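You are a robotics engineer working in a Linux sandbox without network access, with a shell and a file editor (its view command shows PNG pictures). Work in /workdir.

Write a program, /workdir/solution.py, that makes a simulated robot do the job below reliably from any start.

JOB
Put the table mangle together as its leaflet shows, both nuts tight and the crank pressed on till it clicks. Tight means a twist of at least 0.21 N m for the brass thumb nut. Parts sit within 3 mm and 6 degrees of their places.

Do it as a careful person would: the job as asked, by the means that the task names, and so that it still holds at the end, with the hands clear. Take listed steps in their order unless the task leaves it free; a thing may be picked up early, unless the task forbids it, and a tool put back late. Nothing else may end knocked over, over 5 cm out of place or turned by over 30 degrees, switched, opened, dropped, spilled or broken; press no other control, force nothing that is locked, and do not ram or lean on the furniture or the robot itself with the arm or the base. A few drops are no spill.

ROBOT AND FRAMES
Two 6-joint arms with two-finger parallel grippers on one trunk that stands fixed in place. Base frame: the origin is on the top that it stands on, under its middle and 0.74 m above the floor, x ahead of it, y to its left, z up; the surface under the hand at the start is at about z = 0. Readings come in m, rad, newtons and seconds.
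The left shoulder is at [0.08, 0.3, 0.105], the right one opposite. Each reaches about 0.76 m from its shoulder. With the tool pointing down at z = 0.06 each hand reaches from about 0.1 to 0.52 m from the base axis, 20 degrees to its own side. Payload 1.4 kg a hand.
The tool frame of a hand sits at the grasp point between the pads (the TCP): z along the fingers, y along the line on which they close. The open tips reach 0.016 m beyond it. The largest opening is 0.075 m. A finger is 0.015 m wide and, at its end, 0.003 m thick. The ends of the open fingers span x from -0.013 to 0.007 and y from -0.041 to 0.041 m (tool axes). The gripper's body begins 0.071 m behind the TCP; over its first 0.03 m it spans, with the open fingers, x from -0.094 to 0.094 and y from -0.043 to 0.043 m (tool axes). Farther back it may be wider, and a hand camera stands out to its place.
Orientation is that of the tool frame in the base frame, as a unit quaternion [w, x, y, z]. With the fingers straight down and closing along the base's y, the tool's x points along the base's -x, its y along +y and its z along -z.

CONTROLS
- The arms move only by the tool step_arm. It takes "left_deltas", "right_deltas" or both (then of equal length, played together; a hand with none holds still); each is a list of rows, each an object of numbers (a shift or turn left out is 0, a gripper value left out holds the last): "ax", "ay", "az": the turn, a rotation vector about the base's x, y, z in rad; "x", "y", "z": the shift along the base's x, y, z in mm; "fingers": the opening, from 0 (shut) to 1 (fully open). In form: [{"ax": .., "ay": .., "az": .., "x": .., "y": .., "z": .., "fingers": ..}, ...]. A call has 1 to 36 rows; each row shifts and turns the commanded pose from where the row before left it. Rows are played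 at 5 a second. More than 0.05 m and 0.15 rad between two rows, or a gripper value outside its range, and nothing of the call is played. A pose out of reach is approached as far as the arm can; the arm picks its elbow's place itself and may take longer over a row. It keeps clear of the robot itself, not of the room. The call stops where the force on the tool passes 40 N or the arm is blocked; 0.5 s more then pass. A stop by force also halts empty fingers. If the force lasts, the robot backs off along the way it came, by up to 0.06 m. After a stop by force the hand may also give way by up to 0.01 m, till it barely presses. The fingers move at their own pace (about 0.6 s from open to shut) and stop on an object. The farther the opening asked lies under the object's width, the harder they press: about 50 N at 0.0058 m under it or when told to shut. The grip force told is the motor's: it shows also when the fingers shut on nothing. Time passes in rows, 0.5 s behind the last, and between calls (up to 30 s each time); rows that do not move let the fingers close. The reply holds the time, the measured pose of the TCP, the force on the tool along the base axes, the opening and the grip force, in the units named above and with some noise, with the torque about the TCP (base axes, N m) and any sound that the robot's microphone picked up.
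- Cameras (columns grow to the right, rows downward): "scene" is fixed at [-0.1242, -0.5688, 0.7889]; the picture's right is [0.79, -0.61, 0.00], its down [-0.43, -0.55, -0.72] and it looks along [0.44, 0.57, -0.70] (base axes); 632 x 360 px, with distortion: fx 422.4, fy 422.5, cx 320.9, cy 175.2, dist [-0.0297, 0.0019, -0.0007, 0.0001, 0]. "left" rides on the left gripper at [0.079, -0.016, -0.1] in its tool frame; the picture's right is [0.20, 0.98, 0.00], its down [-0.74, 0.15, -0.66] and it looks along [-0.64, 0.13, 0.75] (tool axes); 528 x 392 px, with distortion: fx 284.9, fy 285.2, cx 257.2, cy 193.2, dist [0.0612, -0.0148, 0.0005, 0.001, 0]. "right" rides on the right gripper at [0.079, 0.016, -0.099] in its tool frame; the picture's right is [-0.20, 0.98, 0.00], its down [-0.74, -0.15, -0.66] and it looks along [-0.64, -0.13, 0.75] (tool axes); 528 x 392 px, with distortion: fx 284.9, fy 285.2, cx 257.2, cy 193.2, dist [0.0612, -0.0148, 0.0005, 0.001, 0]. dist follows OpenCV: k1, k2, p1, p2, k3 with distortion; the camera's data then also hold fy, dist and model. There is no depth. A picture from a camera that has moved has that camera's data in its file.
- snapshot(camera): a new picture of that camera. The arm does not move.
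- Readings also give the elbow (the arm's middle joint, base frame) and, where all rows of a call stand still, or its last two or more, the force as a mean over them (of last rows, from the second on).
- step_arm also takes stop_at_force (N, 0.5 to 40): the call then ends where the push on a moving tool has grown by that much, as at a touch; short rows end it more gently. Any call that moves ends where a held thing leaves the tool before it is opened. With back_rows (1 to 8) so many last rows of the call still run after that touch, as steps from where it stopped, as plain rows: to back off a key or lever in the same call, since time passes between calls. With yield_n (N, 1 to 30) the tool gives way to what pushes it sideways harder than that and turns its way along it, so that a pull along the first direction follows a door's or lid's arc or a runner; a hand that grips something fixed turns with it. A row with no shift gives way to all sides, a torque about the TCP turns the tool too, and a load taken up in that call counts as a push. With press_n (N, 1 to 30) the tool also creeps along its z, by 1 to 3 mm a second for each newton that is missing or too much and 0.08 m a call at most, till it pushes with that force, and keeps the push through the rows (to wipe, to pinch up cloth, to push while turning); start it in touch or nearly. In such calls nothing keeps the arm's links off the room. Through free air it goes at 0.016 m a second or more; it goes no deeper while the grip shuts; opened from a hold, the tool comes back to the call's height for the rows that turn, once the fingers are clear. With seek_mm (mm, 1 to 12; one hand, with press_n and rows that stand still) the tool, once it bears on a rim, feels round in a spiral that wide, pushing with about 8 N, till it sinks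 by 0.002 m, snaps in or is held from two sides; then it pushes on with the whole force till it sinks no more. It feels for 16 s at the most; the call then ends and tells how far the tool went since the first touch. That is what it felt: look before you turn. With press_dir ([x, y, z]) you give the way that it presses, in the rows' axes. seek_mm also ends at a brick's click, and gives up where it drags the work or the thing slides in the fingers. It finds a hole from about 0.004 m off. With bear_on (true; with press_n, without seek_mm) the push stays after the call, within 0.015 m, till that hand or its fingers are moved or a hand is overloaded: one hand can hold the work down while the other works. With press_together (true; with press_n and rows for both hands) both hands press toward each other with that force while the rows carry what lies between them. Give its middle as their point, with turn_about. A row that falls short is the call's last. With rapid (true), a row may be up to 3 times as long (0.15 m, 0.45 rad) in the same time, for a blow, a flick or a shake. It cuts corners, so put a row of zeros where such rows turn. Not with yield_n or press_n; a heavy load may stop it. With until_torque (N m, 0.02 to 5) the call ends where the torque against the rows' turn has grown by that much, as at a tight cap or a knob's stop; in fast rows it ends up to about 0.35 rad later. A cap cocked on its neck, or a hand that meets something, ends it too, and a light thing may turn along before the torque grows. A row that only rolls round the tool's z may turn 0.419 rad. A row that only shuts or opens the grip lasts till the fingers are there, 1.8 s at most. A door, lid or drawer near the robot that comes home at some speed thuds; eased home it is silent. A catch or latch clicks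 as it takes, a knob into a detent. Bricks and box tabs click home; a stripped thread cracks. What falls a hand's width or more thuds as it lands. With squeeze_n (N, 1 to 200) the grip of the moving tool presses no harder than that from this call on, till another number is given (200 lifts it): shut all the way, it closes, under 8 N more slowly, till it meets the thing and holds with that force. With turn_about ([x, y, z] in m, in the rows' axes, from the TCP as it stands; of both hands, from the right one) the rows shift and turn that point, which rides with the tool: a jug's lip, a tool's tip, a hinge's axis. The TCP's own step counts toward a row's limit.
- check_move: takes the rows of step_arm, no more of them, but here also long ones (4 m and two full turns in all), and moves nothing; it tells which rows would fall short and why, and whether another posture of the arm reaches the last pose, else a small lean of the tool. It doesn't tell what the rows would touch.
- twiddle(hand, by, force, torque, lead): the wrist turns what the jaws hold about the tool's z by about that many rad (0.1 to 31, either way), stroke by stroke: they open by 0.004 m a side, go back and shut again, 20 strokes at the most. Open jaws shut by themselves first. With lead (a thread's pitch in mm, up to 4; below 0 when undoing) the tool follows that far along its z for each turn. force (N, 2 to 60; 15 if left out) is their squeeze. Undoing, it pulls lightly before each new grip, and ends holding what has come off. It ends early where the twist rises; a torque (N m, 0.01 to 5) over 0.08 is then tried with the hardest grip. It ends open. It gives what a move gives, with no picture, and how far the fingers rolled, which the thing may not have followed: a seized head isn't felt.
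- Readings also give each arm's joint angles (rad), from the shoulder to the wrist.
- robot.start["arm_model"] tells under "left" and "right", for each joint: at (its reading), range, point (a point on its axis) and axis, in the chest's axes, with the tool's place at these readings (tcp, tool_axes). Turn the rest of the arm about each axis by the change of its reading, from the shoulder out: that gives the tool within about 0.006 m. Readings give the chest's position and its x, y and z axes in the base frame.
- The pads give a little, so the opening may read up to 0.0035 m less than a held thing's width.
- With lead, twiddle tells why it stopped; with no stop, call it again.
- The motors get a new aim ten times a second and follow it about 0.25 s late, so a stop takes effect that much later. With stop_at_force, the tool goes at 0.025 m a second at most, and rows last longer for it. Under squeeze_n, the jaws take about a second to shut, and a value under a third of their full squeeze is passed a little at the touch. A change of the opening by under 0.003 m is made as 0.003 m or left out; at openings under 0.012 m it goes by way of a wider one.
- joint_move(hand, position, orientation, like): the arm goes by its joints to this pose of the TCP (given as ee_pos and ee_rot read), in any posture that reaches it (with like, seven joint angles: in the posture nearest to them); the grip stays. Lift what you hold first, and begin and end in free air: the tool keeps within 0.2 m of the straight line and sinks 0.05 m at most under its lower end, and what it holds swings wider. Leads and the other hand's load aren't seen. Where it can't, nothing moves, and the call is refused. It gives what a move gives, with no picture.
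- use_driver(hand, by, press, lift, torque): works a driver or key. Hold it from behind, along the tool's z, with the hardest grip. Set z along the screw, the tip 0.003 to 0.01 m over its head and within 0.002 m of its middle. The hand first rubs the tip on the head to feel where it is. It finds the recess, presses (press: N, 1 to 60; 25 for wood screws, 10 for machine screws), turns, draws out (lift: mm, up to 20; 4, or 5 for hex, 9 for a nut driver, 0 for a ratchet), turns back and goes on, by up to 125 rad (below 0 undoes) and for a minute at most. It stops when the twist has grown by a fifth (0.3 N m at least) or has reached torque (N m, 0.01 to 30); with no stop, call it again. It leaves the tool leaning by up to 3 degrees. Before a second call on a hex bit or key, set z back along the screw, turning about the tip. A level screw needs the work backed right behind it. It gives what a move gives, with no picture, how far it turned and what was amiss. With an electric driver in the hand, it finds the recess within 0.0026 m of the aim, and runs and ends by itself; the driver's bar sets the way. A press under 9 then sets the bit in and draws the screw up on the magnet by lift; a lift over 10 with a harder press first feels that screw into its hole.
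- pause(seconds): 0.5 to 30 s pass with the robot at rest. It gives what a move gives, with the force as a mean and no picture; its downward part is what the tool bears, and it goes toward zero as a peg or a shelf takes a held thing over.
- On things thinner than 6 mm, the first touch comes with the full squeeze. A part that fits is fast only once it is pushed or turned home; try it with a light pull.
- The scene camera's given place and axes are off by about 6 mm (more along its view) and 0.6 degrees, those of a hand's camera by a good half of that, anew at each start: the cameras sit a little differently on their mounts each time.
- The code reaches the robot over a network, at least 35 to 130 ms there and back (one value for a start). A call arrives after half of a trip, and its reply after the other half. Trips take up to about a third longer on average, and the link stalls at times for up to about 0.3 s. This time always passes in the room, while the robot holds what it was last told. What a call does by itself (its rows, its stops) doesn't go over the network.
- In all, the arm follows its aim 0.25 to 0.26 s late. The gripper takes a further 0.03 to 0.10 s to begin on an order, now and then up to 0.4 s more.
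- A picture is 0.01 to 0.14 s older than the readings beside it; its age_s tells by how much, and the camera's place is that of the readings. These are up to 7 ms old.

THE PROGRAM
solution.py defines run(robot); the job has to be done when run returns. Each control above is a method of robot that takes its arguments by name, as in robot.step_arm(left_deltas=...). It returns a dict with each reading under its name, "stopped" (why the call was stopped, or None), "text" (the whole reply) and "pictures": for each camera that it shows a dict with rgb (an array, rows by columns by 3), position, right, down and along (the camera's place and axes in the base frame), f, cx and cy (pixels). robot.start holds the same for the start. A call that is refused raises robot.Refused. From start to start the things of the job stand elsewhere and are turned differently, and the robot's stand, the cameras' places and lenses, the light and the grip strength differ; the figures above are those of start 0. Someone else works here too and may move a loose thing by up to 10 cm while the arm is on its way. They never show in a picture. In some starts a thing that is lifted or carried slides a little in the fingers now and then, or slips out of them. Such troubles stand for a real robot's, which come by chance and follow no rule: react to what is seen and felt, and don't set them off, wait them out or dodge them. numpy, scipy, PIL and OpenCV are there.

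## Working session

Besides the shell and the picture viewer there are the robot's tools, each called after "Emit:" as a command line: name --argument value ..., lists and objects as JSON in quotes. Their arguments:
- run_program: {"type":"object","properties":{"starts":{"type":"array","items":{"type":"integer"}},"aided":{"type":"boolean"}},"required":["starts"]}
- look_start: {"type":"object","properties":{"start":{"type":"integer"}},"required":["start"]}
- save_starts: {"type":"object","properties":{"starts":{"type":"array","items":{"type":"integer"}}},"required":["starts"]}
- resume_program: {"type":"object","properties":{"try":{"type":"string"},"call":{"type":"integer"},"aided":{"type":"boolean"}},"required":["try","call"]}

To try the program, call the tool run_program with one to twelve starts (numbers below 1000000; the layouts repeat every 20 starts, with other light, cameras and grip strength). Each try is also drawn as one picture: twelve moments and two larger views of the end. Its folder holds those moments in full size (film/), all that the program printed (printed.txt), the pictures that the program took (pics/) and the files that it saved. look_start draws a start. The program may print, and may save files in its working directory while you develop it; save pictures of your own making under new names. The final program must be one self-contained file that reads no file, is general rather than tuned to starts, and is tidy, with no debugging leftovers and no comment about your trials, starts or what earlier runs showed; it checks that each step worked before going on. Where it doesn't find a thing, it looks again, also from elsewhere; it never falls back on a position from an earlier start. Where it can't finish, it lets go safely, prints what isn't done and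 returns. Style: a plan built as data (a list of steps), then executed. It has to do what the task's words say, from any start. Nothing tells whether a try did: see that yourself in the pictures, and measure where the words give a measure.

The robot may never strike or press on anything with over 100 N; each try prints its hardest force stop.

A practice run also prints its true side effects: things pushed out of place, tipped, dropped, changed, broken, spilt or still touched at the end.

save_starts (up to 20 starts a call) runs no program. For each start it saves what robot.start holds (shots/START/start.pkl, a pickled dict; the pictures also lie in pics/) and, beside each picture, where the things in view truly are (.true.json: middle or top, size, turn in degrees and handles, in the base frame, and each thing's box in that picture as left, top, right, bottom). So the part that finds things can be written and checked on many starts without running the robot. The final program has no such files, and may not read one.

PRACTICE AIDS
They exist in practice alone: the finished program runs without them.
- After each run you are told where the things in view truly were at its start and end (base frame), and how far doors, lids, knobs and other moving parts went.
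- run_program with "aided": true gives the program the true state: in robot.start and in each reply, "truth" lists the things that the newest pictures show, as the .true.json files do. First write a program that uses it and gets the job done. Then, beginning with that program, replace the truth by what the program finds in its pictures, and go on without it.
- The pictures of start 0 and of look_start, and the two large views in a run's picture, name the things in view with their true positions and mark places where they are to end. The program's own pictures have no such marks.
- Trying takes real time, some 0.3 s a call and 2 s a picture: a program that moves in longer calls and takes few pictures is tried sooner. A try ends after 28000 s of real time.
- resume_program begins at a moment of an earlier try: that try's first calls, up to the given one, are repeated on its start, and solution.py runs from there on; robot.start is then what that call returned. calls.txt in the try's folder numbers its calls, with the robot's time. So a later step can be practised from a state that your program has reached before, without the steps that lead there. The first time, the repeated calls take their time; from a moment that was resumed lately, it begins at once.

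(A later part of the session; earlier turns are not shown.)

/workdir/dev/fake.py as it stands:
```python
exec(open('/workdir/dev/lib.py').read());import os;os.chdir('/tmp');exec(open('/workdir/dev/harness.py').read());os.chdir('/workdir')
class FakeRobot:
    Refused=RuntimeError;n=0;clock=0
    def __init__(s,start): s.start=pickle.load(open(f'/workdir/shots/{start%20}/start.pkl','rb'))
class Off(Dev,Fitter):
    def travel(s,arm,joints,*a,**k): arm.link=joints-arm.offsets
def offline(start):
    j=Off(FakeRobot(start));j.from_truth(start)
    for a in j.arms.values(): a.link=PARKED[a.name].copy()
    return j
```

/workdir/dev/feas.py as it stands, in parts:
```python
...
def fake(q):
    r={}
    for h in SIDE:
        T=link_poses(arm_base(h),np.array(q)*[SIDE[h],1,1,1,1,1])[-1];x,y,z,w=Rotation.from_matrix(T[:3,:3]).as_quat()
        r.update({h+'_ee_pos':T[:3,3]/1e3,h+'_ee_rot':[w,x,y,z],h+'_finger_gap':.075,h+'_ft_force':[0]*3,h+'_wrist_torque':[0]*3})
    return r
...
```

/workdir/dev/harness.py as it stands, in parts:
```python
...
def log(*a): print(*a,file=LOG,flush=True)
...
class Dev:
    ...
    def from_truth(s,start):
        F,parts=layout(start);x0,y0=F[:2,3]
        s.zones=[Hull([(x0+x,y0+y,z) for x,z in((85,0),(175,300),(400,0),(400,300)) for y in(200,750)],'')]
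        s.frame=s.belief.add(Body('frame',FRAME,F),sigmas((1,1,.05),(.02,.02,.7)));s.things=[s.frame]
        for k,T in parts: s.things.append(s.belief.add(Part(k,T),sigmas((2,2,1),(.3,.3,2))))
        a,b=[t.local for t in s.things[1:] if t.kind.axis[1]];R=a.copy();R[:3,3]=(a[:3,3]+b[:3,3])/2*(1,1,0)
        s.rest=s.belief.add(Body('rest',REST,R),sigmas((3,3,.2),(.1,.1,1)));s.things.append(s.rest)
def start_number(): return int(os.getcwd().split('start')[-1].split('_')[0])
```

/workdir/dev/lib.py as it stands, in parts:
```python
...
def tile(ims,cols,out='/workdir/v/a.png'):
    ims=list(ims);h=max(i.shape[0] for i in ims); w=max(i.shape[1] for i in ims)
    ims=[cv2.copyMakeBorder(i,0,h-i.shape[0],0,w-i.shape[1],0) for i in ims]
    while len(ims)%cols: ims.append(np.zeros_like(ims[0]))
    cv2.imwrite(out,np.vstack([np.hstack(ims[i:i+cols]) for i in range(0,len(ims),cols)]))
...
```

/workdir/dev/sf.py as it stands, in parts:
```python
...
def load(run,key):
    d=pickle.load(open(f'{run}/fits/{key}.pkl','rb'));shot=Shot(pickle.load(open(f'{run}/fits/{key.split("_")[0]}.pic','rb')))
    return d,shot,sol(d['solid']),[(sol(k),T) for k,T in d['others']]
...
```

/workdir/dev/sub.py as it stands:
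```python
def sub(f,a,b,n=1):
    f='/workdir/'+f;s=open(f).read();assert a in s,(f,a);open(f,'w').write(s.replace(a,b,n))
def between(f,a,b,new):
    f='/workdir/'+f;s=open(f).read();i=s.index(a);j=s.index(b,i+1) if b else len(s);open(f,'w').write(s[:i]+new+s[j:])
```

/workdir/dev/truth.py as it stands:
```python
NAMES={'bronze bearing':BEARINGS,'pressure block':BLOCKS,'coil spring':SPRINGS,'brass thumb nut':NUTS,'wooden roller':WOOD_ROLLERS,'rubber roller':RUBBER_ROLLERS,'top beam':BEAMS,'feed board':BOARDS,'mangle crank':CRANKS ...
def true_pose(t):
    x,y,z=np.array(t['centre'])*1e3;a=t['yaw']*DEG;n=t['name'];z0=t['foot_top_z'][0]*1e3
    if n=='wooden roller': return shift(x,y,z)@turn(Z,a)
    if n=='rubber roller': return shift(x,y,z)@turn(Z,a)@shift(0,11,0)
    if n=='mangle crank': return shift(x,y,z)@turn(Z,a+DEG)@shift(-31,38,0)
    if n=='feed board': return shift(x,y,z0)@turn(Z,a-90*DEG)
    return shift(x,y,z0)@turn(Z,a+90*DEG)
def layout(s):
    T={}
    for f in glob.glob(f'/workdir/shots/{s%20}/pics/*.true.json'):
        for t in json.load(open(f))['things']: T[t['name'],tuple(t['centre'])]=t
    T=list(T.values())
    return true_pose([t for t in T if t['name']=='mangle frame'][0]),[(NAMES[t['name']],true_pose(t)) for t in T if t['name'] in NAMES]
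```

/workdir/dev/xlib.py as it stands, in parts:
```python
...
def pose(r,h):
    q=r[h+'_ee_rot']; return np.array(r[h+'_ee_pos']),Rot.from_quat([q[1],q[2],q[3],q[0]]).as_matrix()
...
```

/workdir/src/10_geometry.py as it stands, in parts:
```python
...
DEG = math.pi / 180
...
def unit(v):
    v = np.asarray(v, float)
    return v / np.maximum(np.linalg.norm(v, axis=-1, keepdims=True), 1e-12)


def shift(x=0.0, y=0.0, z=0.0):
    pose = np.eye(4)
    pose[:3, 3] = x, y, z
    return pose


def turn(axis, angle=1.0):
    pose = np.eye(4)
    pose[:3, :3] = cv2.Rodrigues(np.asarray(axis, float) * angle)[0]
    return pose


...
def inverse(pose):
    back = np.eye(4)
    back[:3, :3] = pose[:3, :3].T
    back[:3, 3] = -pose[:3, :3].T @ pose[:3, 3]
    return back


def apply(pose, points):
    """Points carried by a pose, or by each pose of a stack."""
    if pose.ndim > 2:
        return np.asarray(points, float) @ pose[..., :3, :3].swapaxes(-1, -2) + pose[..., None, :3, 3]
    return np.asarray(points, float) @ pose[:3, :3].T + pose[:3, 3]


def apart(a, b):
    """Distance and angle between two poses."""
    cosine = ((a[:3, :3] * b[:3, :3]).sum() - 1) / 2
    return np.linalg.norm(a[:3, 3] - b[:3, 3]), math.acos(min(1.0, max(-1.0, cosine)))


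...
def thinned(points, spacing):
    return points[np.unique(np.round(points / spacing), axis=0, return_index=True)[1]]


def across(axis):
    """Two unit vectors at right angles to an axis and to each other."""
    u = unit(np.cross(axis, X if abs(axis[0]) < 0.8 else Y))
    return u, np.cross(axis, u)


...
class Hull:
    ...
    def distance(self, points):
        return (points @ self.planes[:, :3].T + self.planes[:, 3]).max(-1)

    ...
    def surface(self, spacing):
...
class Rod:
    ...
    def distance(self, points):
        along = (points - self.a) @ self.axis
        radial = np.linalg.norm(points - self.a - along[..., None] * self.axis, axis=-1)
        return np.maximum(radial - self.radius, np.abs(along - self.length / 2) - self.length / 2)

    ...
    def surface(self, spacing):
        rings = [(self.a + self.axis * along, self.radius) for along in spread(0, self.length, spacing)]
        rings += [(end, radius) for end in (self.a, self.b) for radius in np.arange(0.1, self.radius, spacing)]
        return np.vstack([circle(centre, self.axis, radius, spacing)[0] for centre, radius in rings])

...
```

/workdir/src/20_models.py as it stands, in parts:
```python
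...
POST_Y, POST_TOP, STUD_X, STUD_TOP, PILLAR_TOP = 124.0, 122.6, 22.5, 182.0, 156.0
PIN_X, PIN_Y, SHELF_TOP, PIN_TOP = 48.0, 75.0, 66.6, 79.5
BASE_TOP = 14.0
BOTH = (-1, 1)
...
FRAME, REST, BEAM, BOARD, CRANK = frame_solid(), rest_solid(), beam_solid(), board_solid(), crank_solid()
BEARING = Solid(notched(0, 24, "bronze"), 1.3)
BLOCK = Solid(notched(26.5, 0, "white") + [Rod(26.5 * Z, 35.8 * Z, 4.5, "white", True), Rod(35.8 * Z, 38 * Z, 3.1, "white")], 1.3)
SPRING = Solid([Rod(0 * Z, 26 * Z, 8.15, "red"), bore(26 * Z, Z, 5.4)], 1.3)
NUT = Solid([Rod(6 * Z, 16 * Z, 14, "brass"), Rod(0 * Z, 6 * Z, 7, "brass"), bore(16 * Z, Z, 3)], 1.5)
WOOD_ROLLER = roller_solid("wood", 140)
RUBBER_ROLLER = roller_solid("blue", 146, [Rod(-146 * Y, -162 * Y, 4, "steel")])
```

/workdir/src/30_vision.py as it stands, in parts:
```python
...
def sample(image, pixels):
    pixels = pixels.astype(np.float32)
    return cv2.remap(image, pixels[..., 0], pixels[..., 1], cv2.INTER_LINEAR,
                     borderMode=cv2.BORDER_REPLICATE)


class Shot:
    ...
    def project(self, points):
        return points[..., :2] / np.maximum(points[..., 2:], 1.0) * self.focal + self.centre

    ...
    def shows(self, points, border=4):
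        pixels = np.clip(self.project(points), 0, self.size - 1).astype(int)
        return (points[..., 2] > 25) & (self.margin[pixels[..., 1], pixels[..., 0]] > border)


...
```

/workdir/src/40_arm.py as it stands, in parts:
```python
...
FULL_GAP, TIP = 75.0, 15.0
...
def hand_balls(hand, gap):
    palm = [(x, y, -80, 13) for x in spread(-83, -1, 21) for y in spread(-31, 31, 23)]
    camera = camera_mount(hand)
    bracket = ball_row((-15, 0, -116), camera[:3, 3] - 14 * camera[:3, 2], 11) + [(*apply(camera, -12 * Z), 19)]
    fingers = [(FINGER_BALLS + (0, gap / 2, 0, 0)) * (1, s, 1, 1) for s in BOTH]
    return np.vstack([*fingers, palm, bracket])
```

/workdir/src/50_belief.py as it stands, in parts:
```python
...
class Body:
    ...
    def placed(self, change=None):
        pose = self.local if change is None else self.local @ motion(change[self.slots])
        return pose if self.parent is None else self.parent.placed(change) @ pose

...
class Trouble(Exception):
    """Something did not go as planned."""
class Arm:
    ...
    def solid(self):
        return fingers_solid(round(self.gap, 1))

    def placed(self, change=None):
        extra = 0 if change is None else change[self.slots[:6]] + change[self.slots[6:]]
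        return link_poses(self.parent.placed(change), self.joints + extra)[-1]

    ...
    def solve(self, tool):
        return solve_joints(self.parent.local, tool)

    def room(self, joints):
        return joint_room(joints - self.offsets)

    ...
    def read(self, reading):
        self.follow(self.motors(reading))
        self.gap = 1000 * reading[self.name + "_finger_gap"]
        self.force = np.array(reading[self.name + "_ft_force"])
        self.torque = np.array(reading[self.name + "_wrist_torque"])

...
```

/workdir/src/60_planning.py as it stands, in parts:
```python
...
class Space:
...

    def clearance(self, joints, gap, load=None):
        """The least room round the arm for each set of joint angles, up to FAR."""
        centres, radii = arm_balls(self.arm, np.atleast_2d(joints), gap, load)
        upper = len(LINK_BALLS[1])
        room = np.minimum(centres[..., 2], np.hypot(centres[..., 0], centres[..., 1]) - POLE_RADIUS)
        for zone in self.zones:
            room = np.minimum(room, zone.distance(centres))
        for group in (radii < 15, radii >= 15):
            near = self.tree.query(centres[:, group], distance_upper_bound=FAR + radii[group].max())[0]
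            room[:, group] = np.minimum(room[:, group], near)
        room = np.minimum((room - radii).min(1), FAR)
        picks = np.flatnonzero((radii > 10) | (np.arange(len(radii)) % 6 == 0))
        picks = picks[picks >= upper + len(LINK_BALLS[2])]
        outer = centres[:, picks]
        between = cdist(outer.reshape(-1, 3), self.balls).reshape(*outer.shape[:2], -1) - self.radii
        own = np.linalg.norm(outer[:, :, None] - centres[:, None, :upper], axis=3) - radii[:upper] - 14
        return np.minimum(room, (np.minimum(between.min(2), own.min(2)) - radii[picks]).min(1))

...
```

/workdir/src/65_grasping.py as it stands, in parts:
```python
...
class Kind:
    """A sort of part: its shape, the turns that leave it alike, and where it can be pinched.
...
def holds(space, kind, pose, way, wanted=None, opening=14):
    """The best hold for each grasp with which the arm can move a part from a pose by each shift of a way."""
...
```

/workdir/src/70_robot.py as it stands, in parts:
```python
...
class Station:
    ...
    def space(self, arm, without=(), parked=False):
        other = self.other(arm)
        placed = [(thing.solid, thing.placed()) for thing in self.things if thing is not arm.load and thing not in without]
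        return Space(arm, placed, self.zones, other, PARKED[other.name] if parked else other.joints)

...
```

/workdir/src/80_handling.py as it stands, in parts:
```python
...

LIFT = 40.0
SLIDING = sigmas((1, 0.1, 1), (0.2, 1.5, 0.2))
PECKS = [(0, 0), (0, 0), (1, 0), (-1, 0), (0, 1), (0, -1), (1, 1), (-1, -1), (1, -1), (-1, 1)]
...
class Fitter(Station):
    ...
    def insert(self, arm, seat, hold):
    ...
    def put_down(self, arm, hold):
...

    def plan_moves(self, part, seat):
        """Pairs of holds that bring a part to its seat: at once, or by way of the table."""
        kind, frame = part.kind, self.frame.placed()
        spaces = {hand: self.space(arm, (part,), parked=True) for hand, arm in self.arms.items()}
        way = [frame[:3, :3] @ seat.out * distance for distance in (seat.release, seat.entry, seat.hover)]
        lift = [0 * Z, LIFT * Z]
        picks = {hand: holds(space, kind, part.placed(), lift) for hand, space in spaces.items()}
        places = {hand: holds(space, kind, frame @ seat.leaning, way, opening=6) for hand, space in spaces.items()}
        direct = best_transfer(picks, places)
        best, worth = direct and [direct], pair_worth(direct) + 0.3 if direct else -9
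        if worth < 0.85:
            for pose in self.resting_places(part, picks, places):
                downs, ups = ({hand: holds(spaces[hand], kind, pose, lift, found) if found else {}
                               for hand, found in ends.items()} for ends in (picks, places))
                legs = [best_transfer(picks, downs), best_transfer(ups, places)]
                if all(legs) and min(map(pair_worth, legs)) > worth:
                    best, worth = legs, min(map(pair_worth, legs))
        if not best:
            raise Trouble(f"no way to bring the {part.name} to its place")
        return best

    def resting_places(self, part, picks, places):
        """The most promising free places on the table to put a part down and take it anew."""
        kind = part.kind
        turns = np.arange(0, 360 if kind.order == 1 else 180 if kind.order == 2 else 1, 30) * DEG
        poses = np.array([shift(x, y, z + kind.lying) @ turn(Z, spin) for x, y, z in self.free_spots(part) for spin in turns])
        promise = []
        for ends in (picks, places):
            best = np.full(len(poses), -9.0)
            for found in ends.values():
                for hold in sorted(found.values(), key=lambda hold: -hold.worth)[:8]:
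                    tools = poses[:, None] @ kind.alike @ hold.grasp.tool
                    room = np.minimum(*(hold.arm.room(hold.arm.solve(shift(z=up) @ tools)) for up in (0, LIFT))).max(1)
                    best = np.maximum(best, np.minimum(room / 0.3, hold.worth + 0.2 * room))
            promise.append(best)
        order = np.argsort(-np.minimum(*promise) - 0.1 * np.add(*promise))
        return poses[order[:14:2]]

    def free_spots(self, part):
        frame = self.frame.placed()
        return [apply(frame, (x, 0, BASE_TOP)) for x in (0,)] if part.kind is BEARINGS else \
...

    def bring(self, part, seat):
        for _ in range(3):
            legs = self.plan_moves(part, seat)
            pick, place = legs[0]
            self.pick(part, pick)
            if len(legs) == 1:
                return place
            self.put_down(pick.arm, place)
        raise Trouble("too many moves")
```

View /workdir/v/a.png

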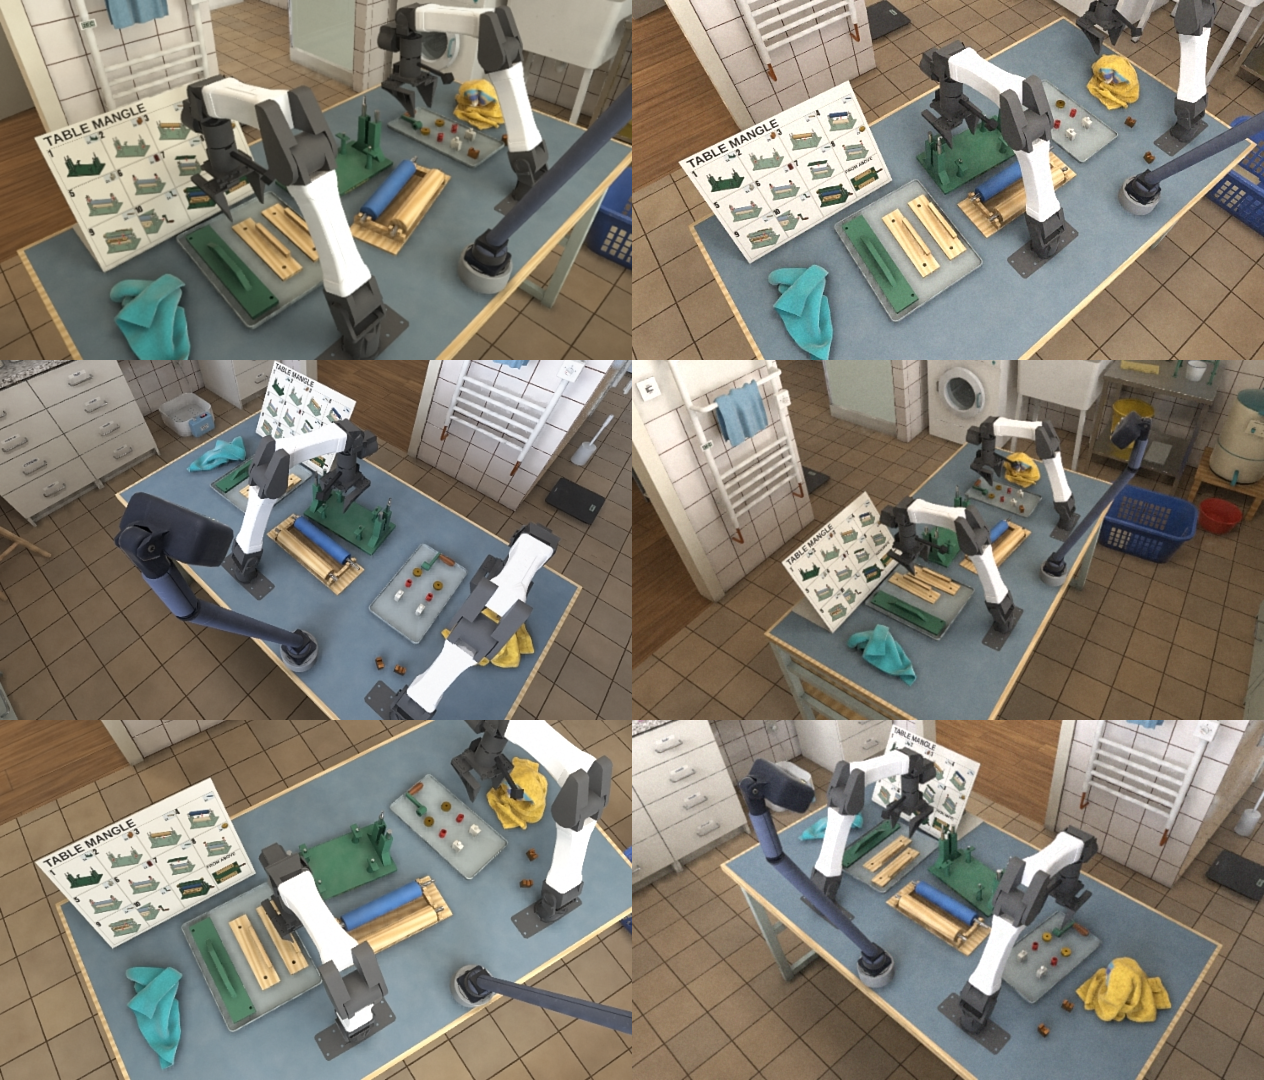

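```bash
cd /workdir; export OMP_NUM_THREADS=1; grep -h -A12 't-shirt' shots/3/pics/*.true.json | tr -d ' \n' | cut -c1-400; echo; cat > dev/f2.py <<'E'
exec(open('/workdir/dev/fake.py').read())
RIB=Kind("top beam", BEAM, [((0, y, 21), X, 13.6, 0) for y in (-30,0,30)], order=2)
PLATE=Kind("top beam", BEAM, [((0, y, 8), X, 60, 0) for y in (0,)], order=2)
def best(space,kind,pose,way):
    h=holds(space,kind,pose,way,opening=6)
    if not h: return '   -     '
    b=max(h.values(),key=lambda h:h.worth);return '%4.2f/%4.0f'%(space.arm.room(b.joints).min(),np.degrees(np.arccos(-(b.pose@b.grasp.tool)[2,2])))
for s in range(20):
    j=offline(s);F=j.frame.placed();row=[]
    for hand,arm in j.arms.items():
        sp=j.space(arm,j.things[1:],parked=True);way=[3*Z,26*Z,34*Z]
        for kind in(RIB,PLATE):
            for lean in (0,5):
                row.append(best(sp,kind,F@shift(z=156)@turn(Y,-lean*DEG),way))
        row.append('|')
    print('%2d'%s,F[:2,3].round(),*row)
E
python3 dev/f2.py
```

```text
{"time_s":0.0,"things":[{"name":"mangleframe","centre":[0.402,0.251,0.091],"size":[0.29,0.155,0.182],"yaw":-95.0,"tilt":0,"foot_top_z":[0.0,0.182],"box":[-18,-12,534,345]},{"name":"bronzebearing","centre":[0.064,-0.136,0.012],"size":[0.015,0.027,0.024],"yaw":-105.0,"tilt":0,"foot_top_z":[0.0,0.024]},{"name":"pressureblock","centre":[0.264,-0.017,0.023],"size":[0.015,0.027,0.038],"yaw":-89.0,"tilt"

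 0 [441.  12.] 0.15/  83    -      0.10/  38 0.27/  38 | 0.10/  83 0.11/  83    -      0.07/  38 |
 1 [453. -21.] 0.16/  83    -         -         -      | 0.07/  83 0.05/  23 0.06/  30 0.17/  38 |
 2 [434.   7.] 0.09/  83 0.08/  23    -      0.23/  38 | 0.16/  83 0.18/  83    -      0.26/  38 |
 3 [402. 251.]    -         -         -         -      | 0.75/  83 0.78/  83    -         -      |
 4 [390. -33.] 0.18/  83    -      0.19/  38 0.33/  38 | 0.13/  83 0.06/  23 0.29/  38 0.25/  30 |
 5 [446. 106.]    -      0.08/  23 0.08/  30 0.21/  30 | 0.32/  83 0.34/  83    -         -      |
 6 [454. 116.]    -         -         -      0.06/  30 | 0.48/  83 0.50/  83    -         -      |
 7 [444. 204.]    -      0.05/  23    -      0.11/  30 | 0.41/  83 0.43/  83    -         -      |
 8 [391. 123.] 0.07/  22 0.15/  23 0.18/  30 0.24/  30 | 0.38/  83 0.40/  83    -         -      |
 9 [452.  24.] 0.12/  83 0.05/  23    -      0.23/  38 | 0.11/  83 0.13/  83    -         -      |
10 [445.  26.] 0.10/  83 0.07/  23 0.07/  38 0.24/  38 | 0.14/  83 0.16/  83    -         -      |
11 [445. 110.]    -      0.10/  23 0.11/  30 0.23/  30 | 0.29/  83 0.31/  83    -         -      |
12 [450.  30.]    -         -      0.10/  30 0.17/  38 | 0.20/  83 0.22/  83    -         -      |
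13 [450. -48.] 0.09/  83    -         -      0.05/  30 | 0.13/  83 0.15/  83 0.16/  38 0.31/  38 |
14 [433. 121.]    -      0.10/  23 0.09/  30 0.21/  30 | 0.36/  83 0.38/  83    -         -      |
15 [450. 120.]    -         -         -      0.05/  30 | 0.51/  83 0.53/  83    -         -      |
16 [453.  54.] 0.14/  83    -      0.17/  38 0.31/  38 | 0.09/  83 0.10/  83    -         -      |
17 [453. -23.] 0.08/  83    -         -      0.07/  30 | 0.15/  83 0.17/  83 0.05/  38 0.26/  38 |
18 [392. -15.] 0.25/  83    -      0.30/  38 0.22/  30 | 0.07/  83 0.09/  23 0.20/  38 0.33/  38 |
19 [452.  24.]    -         -         -      0.15/  30 | 0.28/  83 0.30/  83    -      0.07/  38 |
```

```bash
cd /workdir; export OMP_NUM_THREADS=1; python3 - <<'E'
import json,glob
seen={}
for f in glob.glob('/workdir/shots/*/pics/*.true.json'):
    for t in json.load(open(f))['things']:
        seen.setdefault(t['name'],[]).append((t['size'],t['foot_top_z'] if 'foot_top_z' in t else None,t['centre'],f.split('/')[3]))
for k,v in seen.items(): print(k,len(v),v[0])
E
cat > dev/f3.py <<'E'
exec(open('/workdir/dev/fake.py').read())
RIB=Kind("top beam", BEAM, [((0, y, 20.5), X, 13.6, 0) for y in (-30,0,30)], order=2)
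PLATE=Kind("top beam", BEAM, [((0, y, 11), X, 60, 0) for y in (-30,0,30)], order=2)
for s in range(20):
    j=offline(s);F=j.frame.placed();row=[]
    for hand,arm in j.arms.items():
        for kind in(RIB,PLATE):
            low=np.array([(apply(g.tool,hand_balls(hand,g.width+8)[:,:3])[:,2]-hand_balls(hand,g.width+8)[:,3]).min() for g in kind.grasps])>0.3
            for z in (186,172):
              for lean in range(0,25):
                T=F@shift(z=z)@turn(unit([-22.5,124,0]),-lean*DEG)@kind.alike[:,None]@kind.tools[low]
                r=arm.room(arm.solve(T))
                if r.max()>.03: break
              k=np.unravel_index(r.argmax(),r.shape);row.append('%2d'%lean)
            row.append('(%2.0f,%3.0f)'%(np.degrees(np.arccos(-kind.tools[low][k[1]][2,2])),apply(kind.tools[low][k[1]],8*Z)[1]))
        row.append('|')
    print('%2d'%s,F[:2,3].round(),*row)
E
python3 dev/f3.py
```

```text
 0 [441.  12.] 18 15 (15, 30)  0  0 (45,  0) |  8  6 (15,-30)  0  0 (45,  0) |
 1 [453. -21.] 24 21 (15, 30)  0  0 (45, 30) |  8  6 (15,-30)  0  0 (45,  0) |
 2 [434.   7.]  9  6 (15, 30)  0  0 (45,-30) | 14 12 (15,-30)  0  0 (45,  0) |
 3 [402. 251.]  9  6 (15,-30)  7  4 (22,-30) | 24 24 (15,-30) 21 18 (45,-30) |
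 4 [390. -33.] 17 14 (15, 30)  0  0 (45,-30) |  8  6 (15, 30)  0  0 (45, 30) |
 5 [446. 106.]  8  5 (15,  0)  0  0 (45,-30) | 24 24 (15,-30)  5  3 (45,-30) |
 6 [454. 116.] 10  8 (15,-30)  3  0 (45,-30) | 24 24 (15,-30)  4  1 (45, 30) |
 7 [444. 204.]  7  5 (15,-30)  0  0 (45,-30) | 24 24 (15,-30) 21 19 (45, 30) |
 8 [391. 123.]  3  0 (15,-30)  0  0 (45,-30) | 24 23 (15,-30)  0  0 (45,-30) |
 9 [452.  24.] 18 15 (15, 30)  0  0 (45,  0) | 10  8 (15,-30)  0  0 (45,-30) |
10 [445.  26.] 17  5 (15, 30)  0  0 (45,-30) | 18 16 (15,-30)  0  0 (45,-30) |
11 [445. 110.]  7  5 (15,  0)  0  0 (45,-30) | 24 24 (15,-30)  7  4 (45,-30) |
12 [450.  30.] 10  7 (15, 30)  0  0 (45,-30) | 19 17 (15,-30)  0  0 (45,-30) |
13 [450. -48.] 15 13 (15, 30)  4  1 (30, 30) | 12 10 (15,-30)  0  0 (45, 30) |
14 [433. 121.]  7  4 (15,-30)  0  0 (45,-30) | 24 24 (15,-30)  4  2 (45,-30) |
15 [450. 120.] 10  8 (15,-30)  3  1 (45,-30) | 24 24 (15,-30)  3  0 (45, 30) |
16 [453.  54.] 16 13 (15, 30)  0  0 (45,-30) | 13 11 (15,-30)  4  2 (30,-30) |
17 [453. -23.] 14 11 (15, 30)  2  0 (45, 30) | 14 12 (15,-30)  0  0 (45,  0) |
18 [392. -15.] 16 12 (15, 30)  0  0 (45,-30) |  4  2 (15,-30)  0  0 (45, 30) |
19 [452.  24.] 12  9 (15, 30)  1  0 (45,  0) | 19 16 (15,-30)  0  0 (45,-30) |Traceback (most recent call last):
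  File "<stdin>", line 5, in <module>
KeyError: 'size'
```

```bash
cd /workdir; export OMP_NUM_THREADS=1
python3 - <<'E'
import json,glob
seen={}
for f in glob.glob('/workdir/shots/*/pics/*.true.json'):
    for t in json.load(open(f))['things']:
        seen.setdefault(t['name'],[]).append((t.get('size'),t.get('foot_top_z'),t['centre'],f.split('/')[3]))
for k,v in seen.items(): print(k,len(v),v[0])
E
cat > src/65_grasping.py <<'E'


# ----------------------------------------------------------------------------
# Kinds of parts, their seats in the frame, and the choice of grasps
# ----------------------------------------------------------------------------

PAD = 8.0
LIFT = 40.0
UNFIT = 99.0

# The pads close along `line` on `width`, at the distance `back` before `centre` as the tool comes.
Pinch = namedtuple("Pinch", "centre line width cost back", defaults=(0.0, 0.0))
Grasp = namedtuple("Grasp", "tool width cost")
Hold = namedtuple("Hold", "cost arm grasp pose joints")


class Kind:
    """A sort of part: its shape, the turns that leave it alike, how it can lie and where it can be pinched."""

    def __init__(self, name, solid, colour, pinches, ups=(Z,), axis=Z, order=1, flips=False, squeeze=25.0, weight=0.2):
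        self.name, self.solid, self.colour, self.squeeze, self.weight = name, solid, colour, squeeze, weight
        self.axis, self.order, self.flips, self.middle = axis, order, flips, solid.surface.mean(0)
        self.size = np.ptp(solid.corners, axis=0).max()
        self.ends = [np.eye(4), shift(*self.middle) @ turn(X, math.pi) @ shift(*-self.middle)][:1 + flips]
        self.alike = np.array([end @ turn(axis, 2 * math.pi * k / order) for end in self.ends for k in range(order)])
        self.load = thinned(solid.surface, max(5.0, self.size / 24))
        self.rests = [self.resting(unit(up)) for up in ups]
        self.grasps = [grasp for pinch in pinches for grasp in self.grasps_for(pinch)]
        self.tools = np.array([grasp.tool for grasp in self.grasps])

    def resting(self, up):
        """The pose in which the part lies on the origin with one of its directions pointing up."""
        pose = turn(unit(np.cross(up, Z)) if abs(up[2]) < 1 else X, math.acos(up[2])) @ shift(*-self.middle)
        return shift(z=-apply(pose, self.solid.surface)[:, 2].min()) @ pose

    def headings(self, rest, step):
        """The turns about the vertical that give unlike poses of a lying part."""
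        upright = abs((rest[:3, :3] @ self.axis)[2]) > 0.99
        return np.arange(0, 360 / (self.order if upright else 1), step) * DEG

    def grasps_for(self, pinch):
        balls, ahead = hand_balls("left", pinch.width + 8), across(pinch.line)[0]
        for side in BOTH:
            level = shift(*pinch.centre)
            level[:3, :3] = np.array([np.cross(side * pinch.line, ahead), side * pinch.line, ahead]).T
            for tilt in np.arange(0, 360, 15 if pinch.back or self.axis[1] else 7.5) * DEG:
                tool = level @ turn(Y, tilt) @ shift(z=-PAD - pinch.back)
                if (self.solid.distance(apply(tool, balls[:, :3])) - balls[:, 3]).min() > 2:
                    yield Grasp(tool, pinch.width, pinch.cost)

    def nearest(self, pose, like):
        """Of the poses that are as good as `pose`, the one that is nearest to `like`."""
        pose = min(pose @ self.alike, key=lambda other: apart(other, like)[1])
        if self.order > 2:
            u, v = across(self.axis)
            seen = pose[:3, :3].T @ like[:3, :3]
            return pose @ turn(self.axis, math.atan2(v @ seen @ u - u @ seen @ v, u @ seen @ u + v @ seen @ v))
        return pose


def roller_kind(name, solid, colour, weight):
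    return Kind(name, solid, colour, [Pinch((0, 0, 0), X, 44)], axis=Y, order=24, squeeze=200, weight=weight)


def slider_kind(name, solid, colour, top, middle, ups, weight):
    pinches = [Pinch((0, 0, top), Y, 15), Pinch((0, 0, middle), Y, 15, 0.25, 6), Pinch((0, 0, middle), X, 27, 0.25, 6)]
    return Kind(name, solid, colour, pinches, ups, order=2, weight=weight)


BEARINGS = slider_kind("bearing", BEARING, "bronze", 20.5, 11, (Z, Y, X, -Z), 0.6)
BLOCKS = slider_kind("pressure block", BLOCK, "white", 24, 16, (Z, Y, X), 0.2)
SPRINGS = Kind("spring", SPRING, "red", [Pinch((0, 0, 17), Y, 16.3), Pinch((0, 0, 14), Y, 16.3, 0.2, 5)], (Z, X),
               order=24, flips=True)
NUTS = Kind("nut", NUT, "brass", [Pinch((0, 0, 14.5), Y, 28), Pinch((0, 0, 11), Y, 28, 0.25, 3),
                                  Pinch((0, 0, 7), Y, 28, 0.3)], (Z, -Z, X, (0.65, 0, 0.76)), order=24)
WOOD_ROLLERS = roller_kind("wooden roller", WOOD_ROLLER, "wood", 4.0)
RUBBER_ROLLERS = roller_kind("rubber roller", RUBBER_ROLLER, "blue", 5.5)
BEAMS = Kind("top beam", BEAM, "green", [Pinch((0, 0, 22), X, 13.6), Pinch((0, 0, 10), X, 60, 0.05),
                                         Pinch((0, 0, 12), X, 60, 0.1)], order=2, squeeze=200, weight=4.0)
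BOARDS = Kind("feed board", BOARD, "wood", [Pinch((19.25, y, 20), X, 11.5, abs(y) / 120) for y in (-30, 0, 30)],
              squeeze=200, weight=0.7)
CRANKS = Kind("crank", CRANK, "green", [Pinch((0, -7, 0), X, 22, 0, 1), Pinch((26, -20, 0), Y, 8, 0.2, 1),
                                        Pinch((62, -53, 0), X, 19, 0.5, 1)], (Z, -Z), squeeze=200, weight=0.8)

# A seat is a pose in the frame. The part goes in against `out`, in one of the `attitudes` (a pose and its
# cost). It is let go at the distance `release` from there, first meets the frame at `entry`, and waits at `hover`.
Seat = namedtuple("Seat", "pose attitudes out release entry hover play")

BEARING_Z, WOOD_Z, RUBBER_Z, BLOCK_Z = 34.0, 58.0, 102.0, 102.0


def seat_at(pose, release, entry, hover, leans=(0,), lean_axis=Y, play=1.1):
    attitudes = [(pose @ turn(unit(lean_axis), lean * DEG), 0.05 * abs(lean - leans[0])) for lean in leans]
    return Seat(pose, attitudes, Z, *np.array([release, entry, hover]) - pose[2, 3], play)


def bearing_seat(side):
    return seat_at(shift(0, side * POST_Y, BEARING_Z), POST_TOP - 8, POST_TOP, POST_TOP + 40)


def roller_seat(z):
    return seat_at(shift(z=z), z, POST_TOP + 22, STUD_TOP + 25, play=2.0)


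def block_seat(side):
    return seat_at(shift(0, side * POST_Y, BLOCK_Z), POST_TOP - 11, POST_TOP, POST_TOP + 40)


def spring_seat(side):
    return seat_at(shift(0, side * POST_Y, BLOCK_Z + 26.5), BLOCK_Z + 27.5, BLOCK_Z + 38, PILLAR_TOP + 8)


def nut_seat(side):
    return seat_at(shift(-side * STUD_X, side * POST_Y, PILLAR_TOP + 10), STUD_TOP - 4, STUD_TOP, STUD_TOP + 12)


def board_seat(side):
    return seat_at(turn(Z, (1 - side) * math.pi / 2) @ shift(PIN_X + 4, 0, SHELF_TOP), SHELF_TOP + 3, PIN_TOP + 1,
                   PIN_TOP + 13, (3, 5, 7, 9))


BEAM_SEAT = seat_at(shift(z=PILLAR_TOP), PILLAR_TOP + 3, STUD_TOP, STUD_TOP + 8, (0, -2, -4, -6, -8, -10),
                    (-STUD_X, POST_Y, 0))
CRANK_POSE = shift(0, -146, RUBBER_Z)
CRANK_SEAT = Seat(CRANK_POSE, [(CRANK_POSE @ turn(Y, angle), 0.0) for angle in np.arange(0, 360, 15) * DEG],
                  -Y, 0, 16, 30, 0.8)


def strain(joints, room, tools):
    """The cost of a posture that is near the joints' limits or has the tool far from upright."""
    leaning = np.arccos(np.clip(-tools[..., 2, 2], -1, 1))
    cost = 1.2 * np.clip(1 - room / 0.22, 0, 1) ** 2 + 0.15 * leaning ** 2 + 0.03 * np.abs(joints[..., 4:]).sum(-1)
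    return np.where(room > 0.045, cost + 0.3, UNFIT)


def holds(space, kind, pose, way, floor=0.0, opening=14, wanted=None):
    """For each grasp the best hold with which the arm can move a part from a pose by each shift of a way."""
    arm = space.arm
    indices = np.arange(len(kind.grasps)) if wanted is None else wanted
    poses = pose @ kind.alike
    tools = poses[:, None] @ kind.tools[indices]
    joints = np.array([arm.solve(shift(*step) @ tools) for step in way])
    costs = strain(joints[0], arm.room(joints).min(0), tools)
    costs[np.abs(np.nan_to_num(joints[0] - joints[-1])).max(-1) > 1.0] = UNFIT
    found = {}
    for column in np.flatnonzero((costs < UNFIT).any(0)):
        grasp = kind.grasps[indices[column]]
        rows = [row for row in np.argsort(costs[:, column])[:12] if costs[row, column] < UNFIT]
        gap = min(grasp.width + opening, FULL_GAP)
        clear = space.clearance(joints[:, rows, column].reshape(-1, 6), gap, floor=floor).reshape(len(way), -1).min(0)
        total = np.where(clear > 0.3, costs[rows, column] + 0.4 * np.clip(1 - clear / 4, 0, 1) ** 2 + grasp.cost, UNFIT)
        if total.min() < UNFIT:
            row = rows[total.argmin()]
            found[indices[column]] = Hold(total.min(), arm, grasp, poses[row], joints[:, row, column])
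    return found


def bottom(kind, pose):
    return apply(pose, kind.solid.surface)[:, 2].min()


def lifting_holds(space, kind, pose, wanted=None):
    return holds(space, kind, pose, [0 * Z, LIFT * Z], bottom(kind, pose), wanted=wanted)


def seating_holds(space, kind, frame, seat):
    way = [frame[:3, :3] @ seat.out * distance for distance in (seat.release, seat.entry, seat.hover)]
    found = {}
    for attitude, cost in seat.attitudes:
        for index, hold in holds(space, kind, frame @ attitude, way, opening=6).items():
            if index not in found or hold.cost + cost < found[index].cost:
                found[index] = hold._replace(cost=hold.cost + cost)
    return found


def hold_costs(kind, found):
    return np.array([found[index].cost if index in found else UNFIT for index in range(len(kind.grasps))])


def rough_costs(arm, kind, rest, spots):
    """For a part lying at each spot: the cost of each grasp, going by the arm's joints and the table alone."""
    costs = np.full((len(spots), len(kind.grasps)), UNFIT)
    for index, grasp in enumerate(kind.grasps):
        tools, balls = rest @ kind.alike @ grasp.tool, hand_balls(arm.name, grasp.width + 14)
        tools = tools[(apply(tools, balls[:, :3])[..., 2] - balls[:, 3]).min(1) > 0.3]
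        if len(tools):
            tools = spots[:, None] @ tools
            joints = np.array([arm.solve(shift(z=up) @ tools) for up in (0, LIFT)])
            costs[:, index] = strain(joints[0], arm.room(joints).min(0), tools).min(1) + grasp.cost
    return costs


def cheapest_chain(first, between, last, most=3):
    """The cheapest sequence of grasps, and of the resting places between them, from costs by grasp."""
    reach, trail, best = first, [], (UNFIT, [], [])
    for _ in range(most + 1):
        total = reach + last
        if total.min() < best[0]:
            grasps, places = [total.argmin()], []
            for put_with, taken_at in trail[::-1]:
                places.insert(0, taken_at[grasps[0]])
                grasps.insert(0, put_with[places[0]])
            best = total.min(), grasps, places
        if not len(between):
            break
        down = reach + between
        up = down.min(1)[:, None] + between
        trail.append((down.argmin(1), up.argmin(0)))
        reach = up.min(0)
    return best
E
python3 - <<'E'
exec(open('/workdir/dev/sub.py').read())
sub('src/60_planning.py','def clearance(self, joints, gap, load=None):','def clearance(self, joints, gap, load=None, floor=0.0):')
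sub('src/60_planning.py','np.minimum(centres[..., 2], np.hypot','np.minimum(centres[..., 2] - floor, np.hypot')
sub('src/80_handling.py','LIFT = 40.0\n','')
between('src/80_handling.py','    def plan_moves','    def bring','''    def plan_moves(self, part, seat):
        """The first pair of holds on a part's cheapest way to its seat, and whether that pair gets it there."""
        kind, count = part.kind, len(part.kind.grasps)
        spaces = [self.space(arm, (part,), parked=True) for arm in self.arms.values()]
        picks = [lifting_holds(space, kind, part.placed()) for space in spaces]
        places = [seating_holds(space, kind, self.frame.placed(), seat) for space in spaces]
        first, last = (np.concatenate([hold_costs(kind, found) for found in ends]) for ends in (picks, places))
        cost, grasps, stops = cheapest_chain(first, [], last)
        if cost > 1.7:
            poses, between = self.resting_places(part, spaces[0])
            checked = {}
            while True:
                cost, grasps, stops = cheapest_chain(first, between, last)
                open_ends = {(stop, grasp // count) for k, stop in enumerate(stops) for grasp in grasps[k:k + 2]} - set(checked)
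                if not open_ends:
                    break
                for stop, hand in open_ends:
                    row = between[stop, hand * count:(hand + 1) * count]
                    checked[stop, hand] = lifting_holds(spaces[hand], kind, poses[stop], np.flatnonzero(row < UNFIT))
                    row[:] = hold_costs(kind, checked[stop, hand])
        if cost >= UNFIT:
            raise Trouble(f"no way to bring the {part.name} to its place")
        hand, index = divmod(grasps[0], count)
        self.planned(cost, grasps, stops, count, stops and poses, picks[hand][index], places[grasps[-1] // count][grasps[-1] % count])
        return picks[hand][index], (checked[stops[0], hand] if stops else places[hand])[index], not stops

    def resting_places(self, part, space):
        """Poses in which a part can be put down to be taken anew, and the rough cost of each grasp there."""
        kind, here = part.kind, apply(part.placed(), part.kind.middle)
        spots = np.vstack([self.free_spots(), (*here[:2], bottom(kind, part.placed()))])
        upright = kind.rests[0][2, :3] @ part.placed()[2, :3] > 0.9
        poses, costs = [], []
        for rest in kind.rests[:1 if upright else 3]:
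            turned = np.array([shift(*spot) @ turn(Z, angle) for spot in spots for angle in kind.headings(rest, 22.5)])
            points = apply(turned @ rest, kind.load)
            free = space.tree.query(points + 22 * Z, distance_upper_bound=30)[0].min(1) > 18
            if kind.size > 50:
                free &= (self.ground.flat_at(points) | (turned[:, 2, 3:] > 1)).all(1)
            poses += list(turned[free] @ rest)
            costs.append(np.hstack([rough_costs(arm, kind, rest, turned[free]) for arm in self.arms.values()]))
        return poses, np.vstack(costs)

    def free_spots(self):
        """Points on the bare table, the roller rest and the frame's base where a small thing can stand."""
        return np.vstack([self.ground.spots(), apply(self.rest.placed(), [(0, y, 6) for y in (-60, 0, 60)]),
                          apply(self.frame.placed(), [(0, 0, BASE_TOP)])])

''')
between('src/80_handling.py','    def bring',None,'''    def bring(self, part, seat):
        """Get a part into a hand that can put it into its seat; returns the hold there."""
        for _ in range(5):
            pick, place, final = self.plan_moves(part, seat)
            self.pick(part, pick)
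            if final:
                return place
            self.put_down(pick.arm, place)
        raise Trouble("too many moves")
''')
E
cat > src/35_table.py <<'E'


# ----------------------------------------------------------------------------
# The table top as a map
# ----------------------------------------------------------------------------

CELL = 10.0


class Ground:
    """Which cells of the table show its bare top in a picture of the whole scene."""

    xs, ys = np.arange(20, 621, CELL), np.arange(-640, 801, CELL)
    cells = np.stack(np.meshgrid(xs, ys, [0.0], indexing="ij"), -1)[:, :, 0]

    def __init__(self, shot):
        seen = apply(inverse(shot.read), self.cells)
        shown = shot.shows(seen)
        colours = np.log(sample(cv2.GaussianBlur(shot.rgb, (0, 0), 0.8), shot.project(seen)) + 8)
        level = colours.mean(-1)
        features = np.dstack([(colours - level[..., None]) / 0.06, level / 0.4])
        some = features[shown][::7]
        usual = some[(cdist(some, some) < 0.7).sum(1).argmax()]
        self.bare = shown & (np.linalg.norm(features - usual, axis=2) < 1.3)
        self.room = CELL * cv2.distanceTransform(np.pad(self.bare, 1).astype(np.uint8), cv2.DIST_L2, 5)[1:-1, 1:-1]

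    def flat_at(self, points):
        rows, columns = (np.clip(np.round((points[..., k] - line[0]) / CELL).astype(int), 0, len(line) - 1)
                         for k, line in enumerate((self.xs, self.ys)))
        return self.room[rows, columns] > 20

    def spots(self):
        """Points well inside the bare parts, some way apart."""
        order = np.argsort(-np.minimum(self.room, 60), axis=None, kind="stable")[:(self.room > 38).sum()]
        spots = [np.full(3, np.inf)]
        for point in self.cells.reshape(-1, 3)[order]:
            if 110 < point[0] < 540 and cdist([point], spots).min() > 55:
                spots.append(point)
        return np.array(spots)[1:]
E
cat >> dev/harness.py <<'E'
def _planned(s,cost,grasps,stops,count,poses,pick,place):
    tilt=lambda h:'%.0f/%.2f'%(np.degrees(np.arccos(-(h.pose@h.grasp.tool)[2,2])),h.arm.room(h.joints).min())
    s.last_plan='%.1f %s %s w%.0f pick %s seat %s'%(cost,''.join('LR'[g//count] for g in grasps),[tuple(int(v) for v in poses[k][:3,3]) for k in stops],pick.grasp.width,tilt(pick),tilt(place));s.last_place=place;log('  PLAN',s.last_plan)
Dev.planned=_planned
E
sed -i "s/        s.rest=s.belief.add/        s.ground=Ground(Shot(s.robot.start['pictures']['scene'],False))\n        s.rest=s.belief.add/" dev/harness.py
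cat > dev/g1.py <<'E'
exec(open('/workdir/dev/fake.py').read())
ims=[]
for s in range(20):
    j=offline(s);g=j.ground;im=np.dstack([g.bare*120]*3).astype(np.uint8)
    for t in j.things:
        p=apply(t.placed(),t.solid.surface);im[np.clip(np.round((p[:,0]-20)/10).astype(int),0,60),np.clip(np.round((p[:,1]+640)/10).astype(int),0,144),2]=255
    for p in g.spots(): im[int((p[0]-20)/10),int((p[1]+640)/10)]=(0,255,0)
    ims.append(cv2.copyMakeBorder(cv2.resize(im[::-1,::-1],None,fx=2,fy=2,interpolation=0),1,1,1,1,0,value=(255,255,255)))
tile(ims,4)
E
time python3 dev/g1.py
```

```text
mangle frame 60 ([0.29, 0.155, 0.182], [0.0, 0.182], [0.402, 0.251, 0.091], '3')
bronze bearing 114 ([0.015, 0.027, 0.024], [0.0, 0.024], [0.064, -0.136, 0.012], '3')
pressure block 120 ([0.015, 0.027, 0.038], [0.004, 0.042], [0.264, -0.017, 0.023], '3')
coil spring 120 ([0.017, 0.016, 0.026], [0.004, 0.03], [0.318, -0.017, 0.017], '3')
wooden roller 60 ([0.044, 0.044, 0.28], [0.006, 0.058], [0.186, 0.233, 0.032], '3')
rubber roller 60 ([0.044, 0.044, 0.302], [0.006, 0.058], [0.262, 0.22, 0.032], '3')
feed board 120 ([0.2, 0.05, 0.022], [0.004, 0.026], [0.281, 0.56, 0.015], '3')
top beam 60 ([0.276, 0.06, 0.032], [0.004, 0.036], [0.287, 0.652, 0.02], '3')
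brass thumb nut 117 ([0.028, 0.028, 0.016], [0.004, 0.02], [0.371, -0.088, 0.012], '3')
yellow t-shirt 6 (None, None, [0.333, -0.301, 0.032], '3')
roller rest 3 ([0.33, 0.125, 0.036], [0.0, 0.036], [0.225, 0.232, 0.018], '3')
small parts tray 42 ([0.17, 0.31, 0.012], [0.0, 0.012], [0.329, -0.053, 0.006], '3')
mangle crank 57 ([0.084, 0.022, 0.076], [0.004, 0.026], [0.424, -0.245, 0.015], '8')
long parts tray 21 ([0.26, 0.31, 0.012], [0.0, 0.012], [0.328, 0.307, 0.006], '13')
real	0m1.876s
user	0m1.596s
sys	0m0.213s
```

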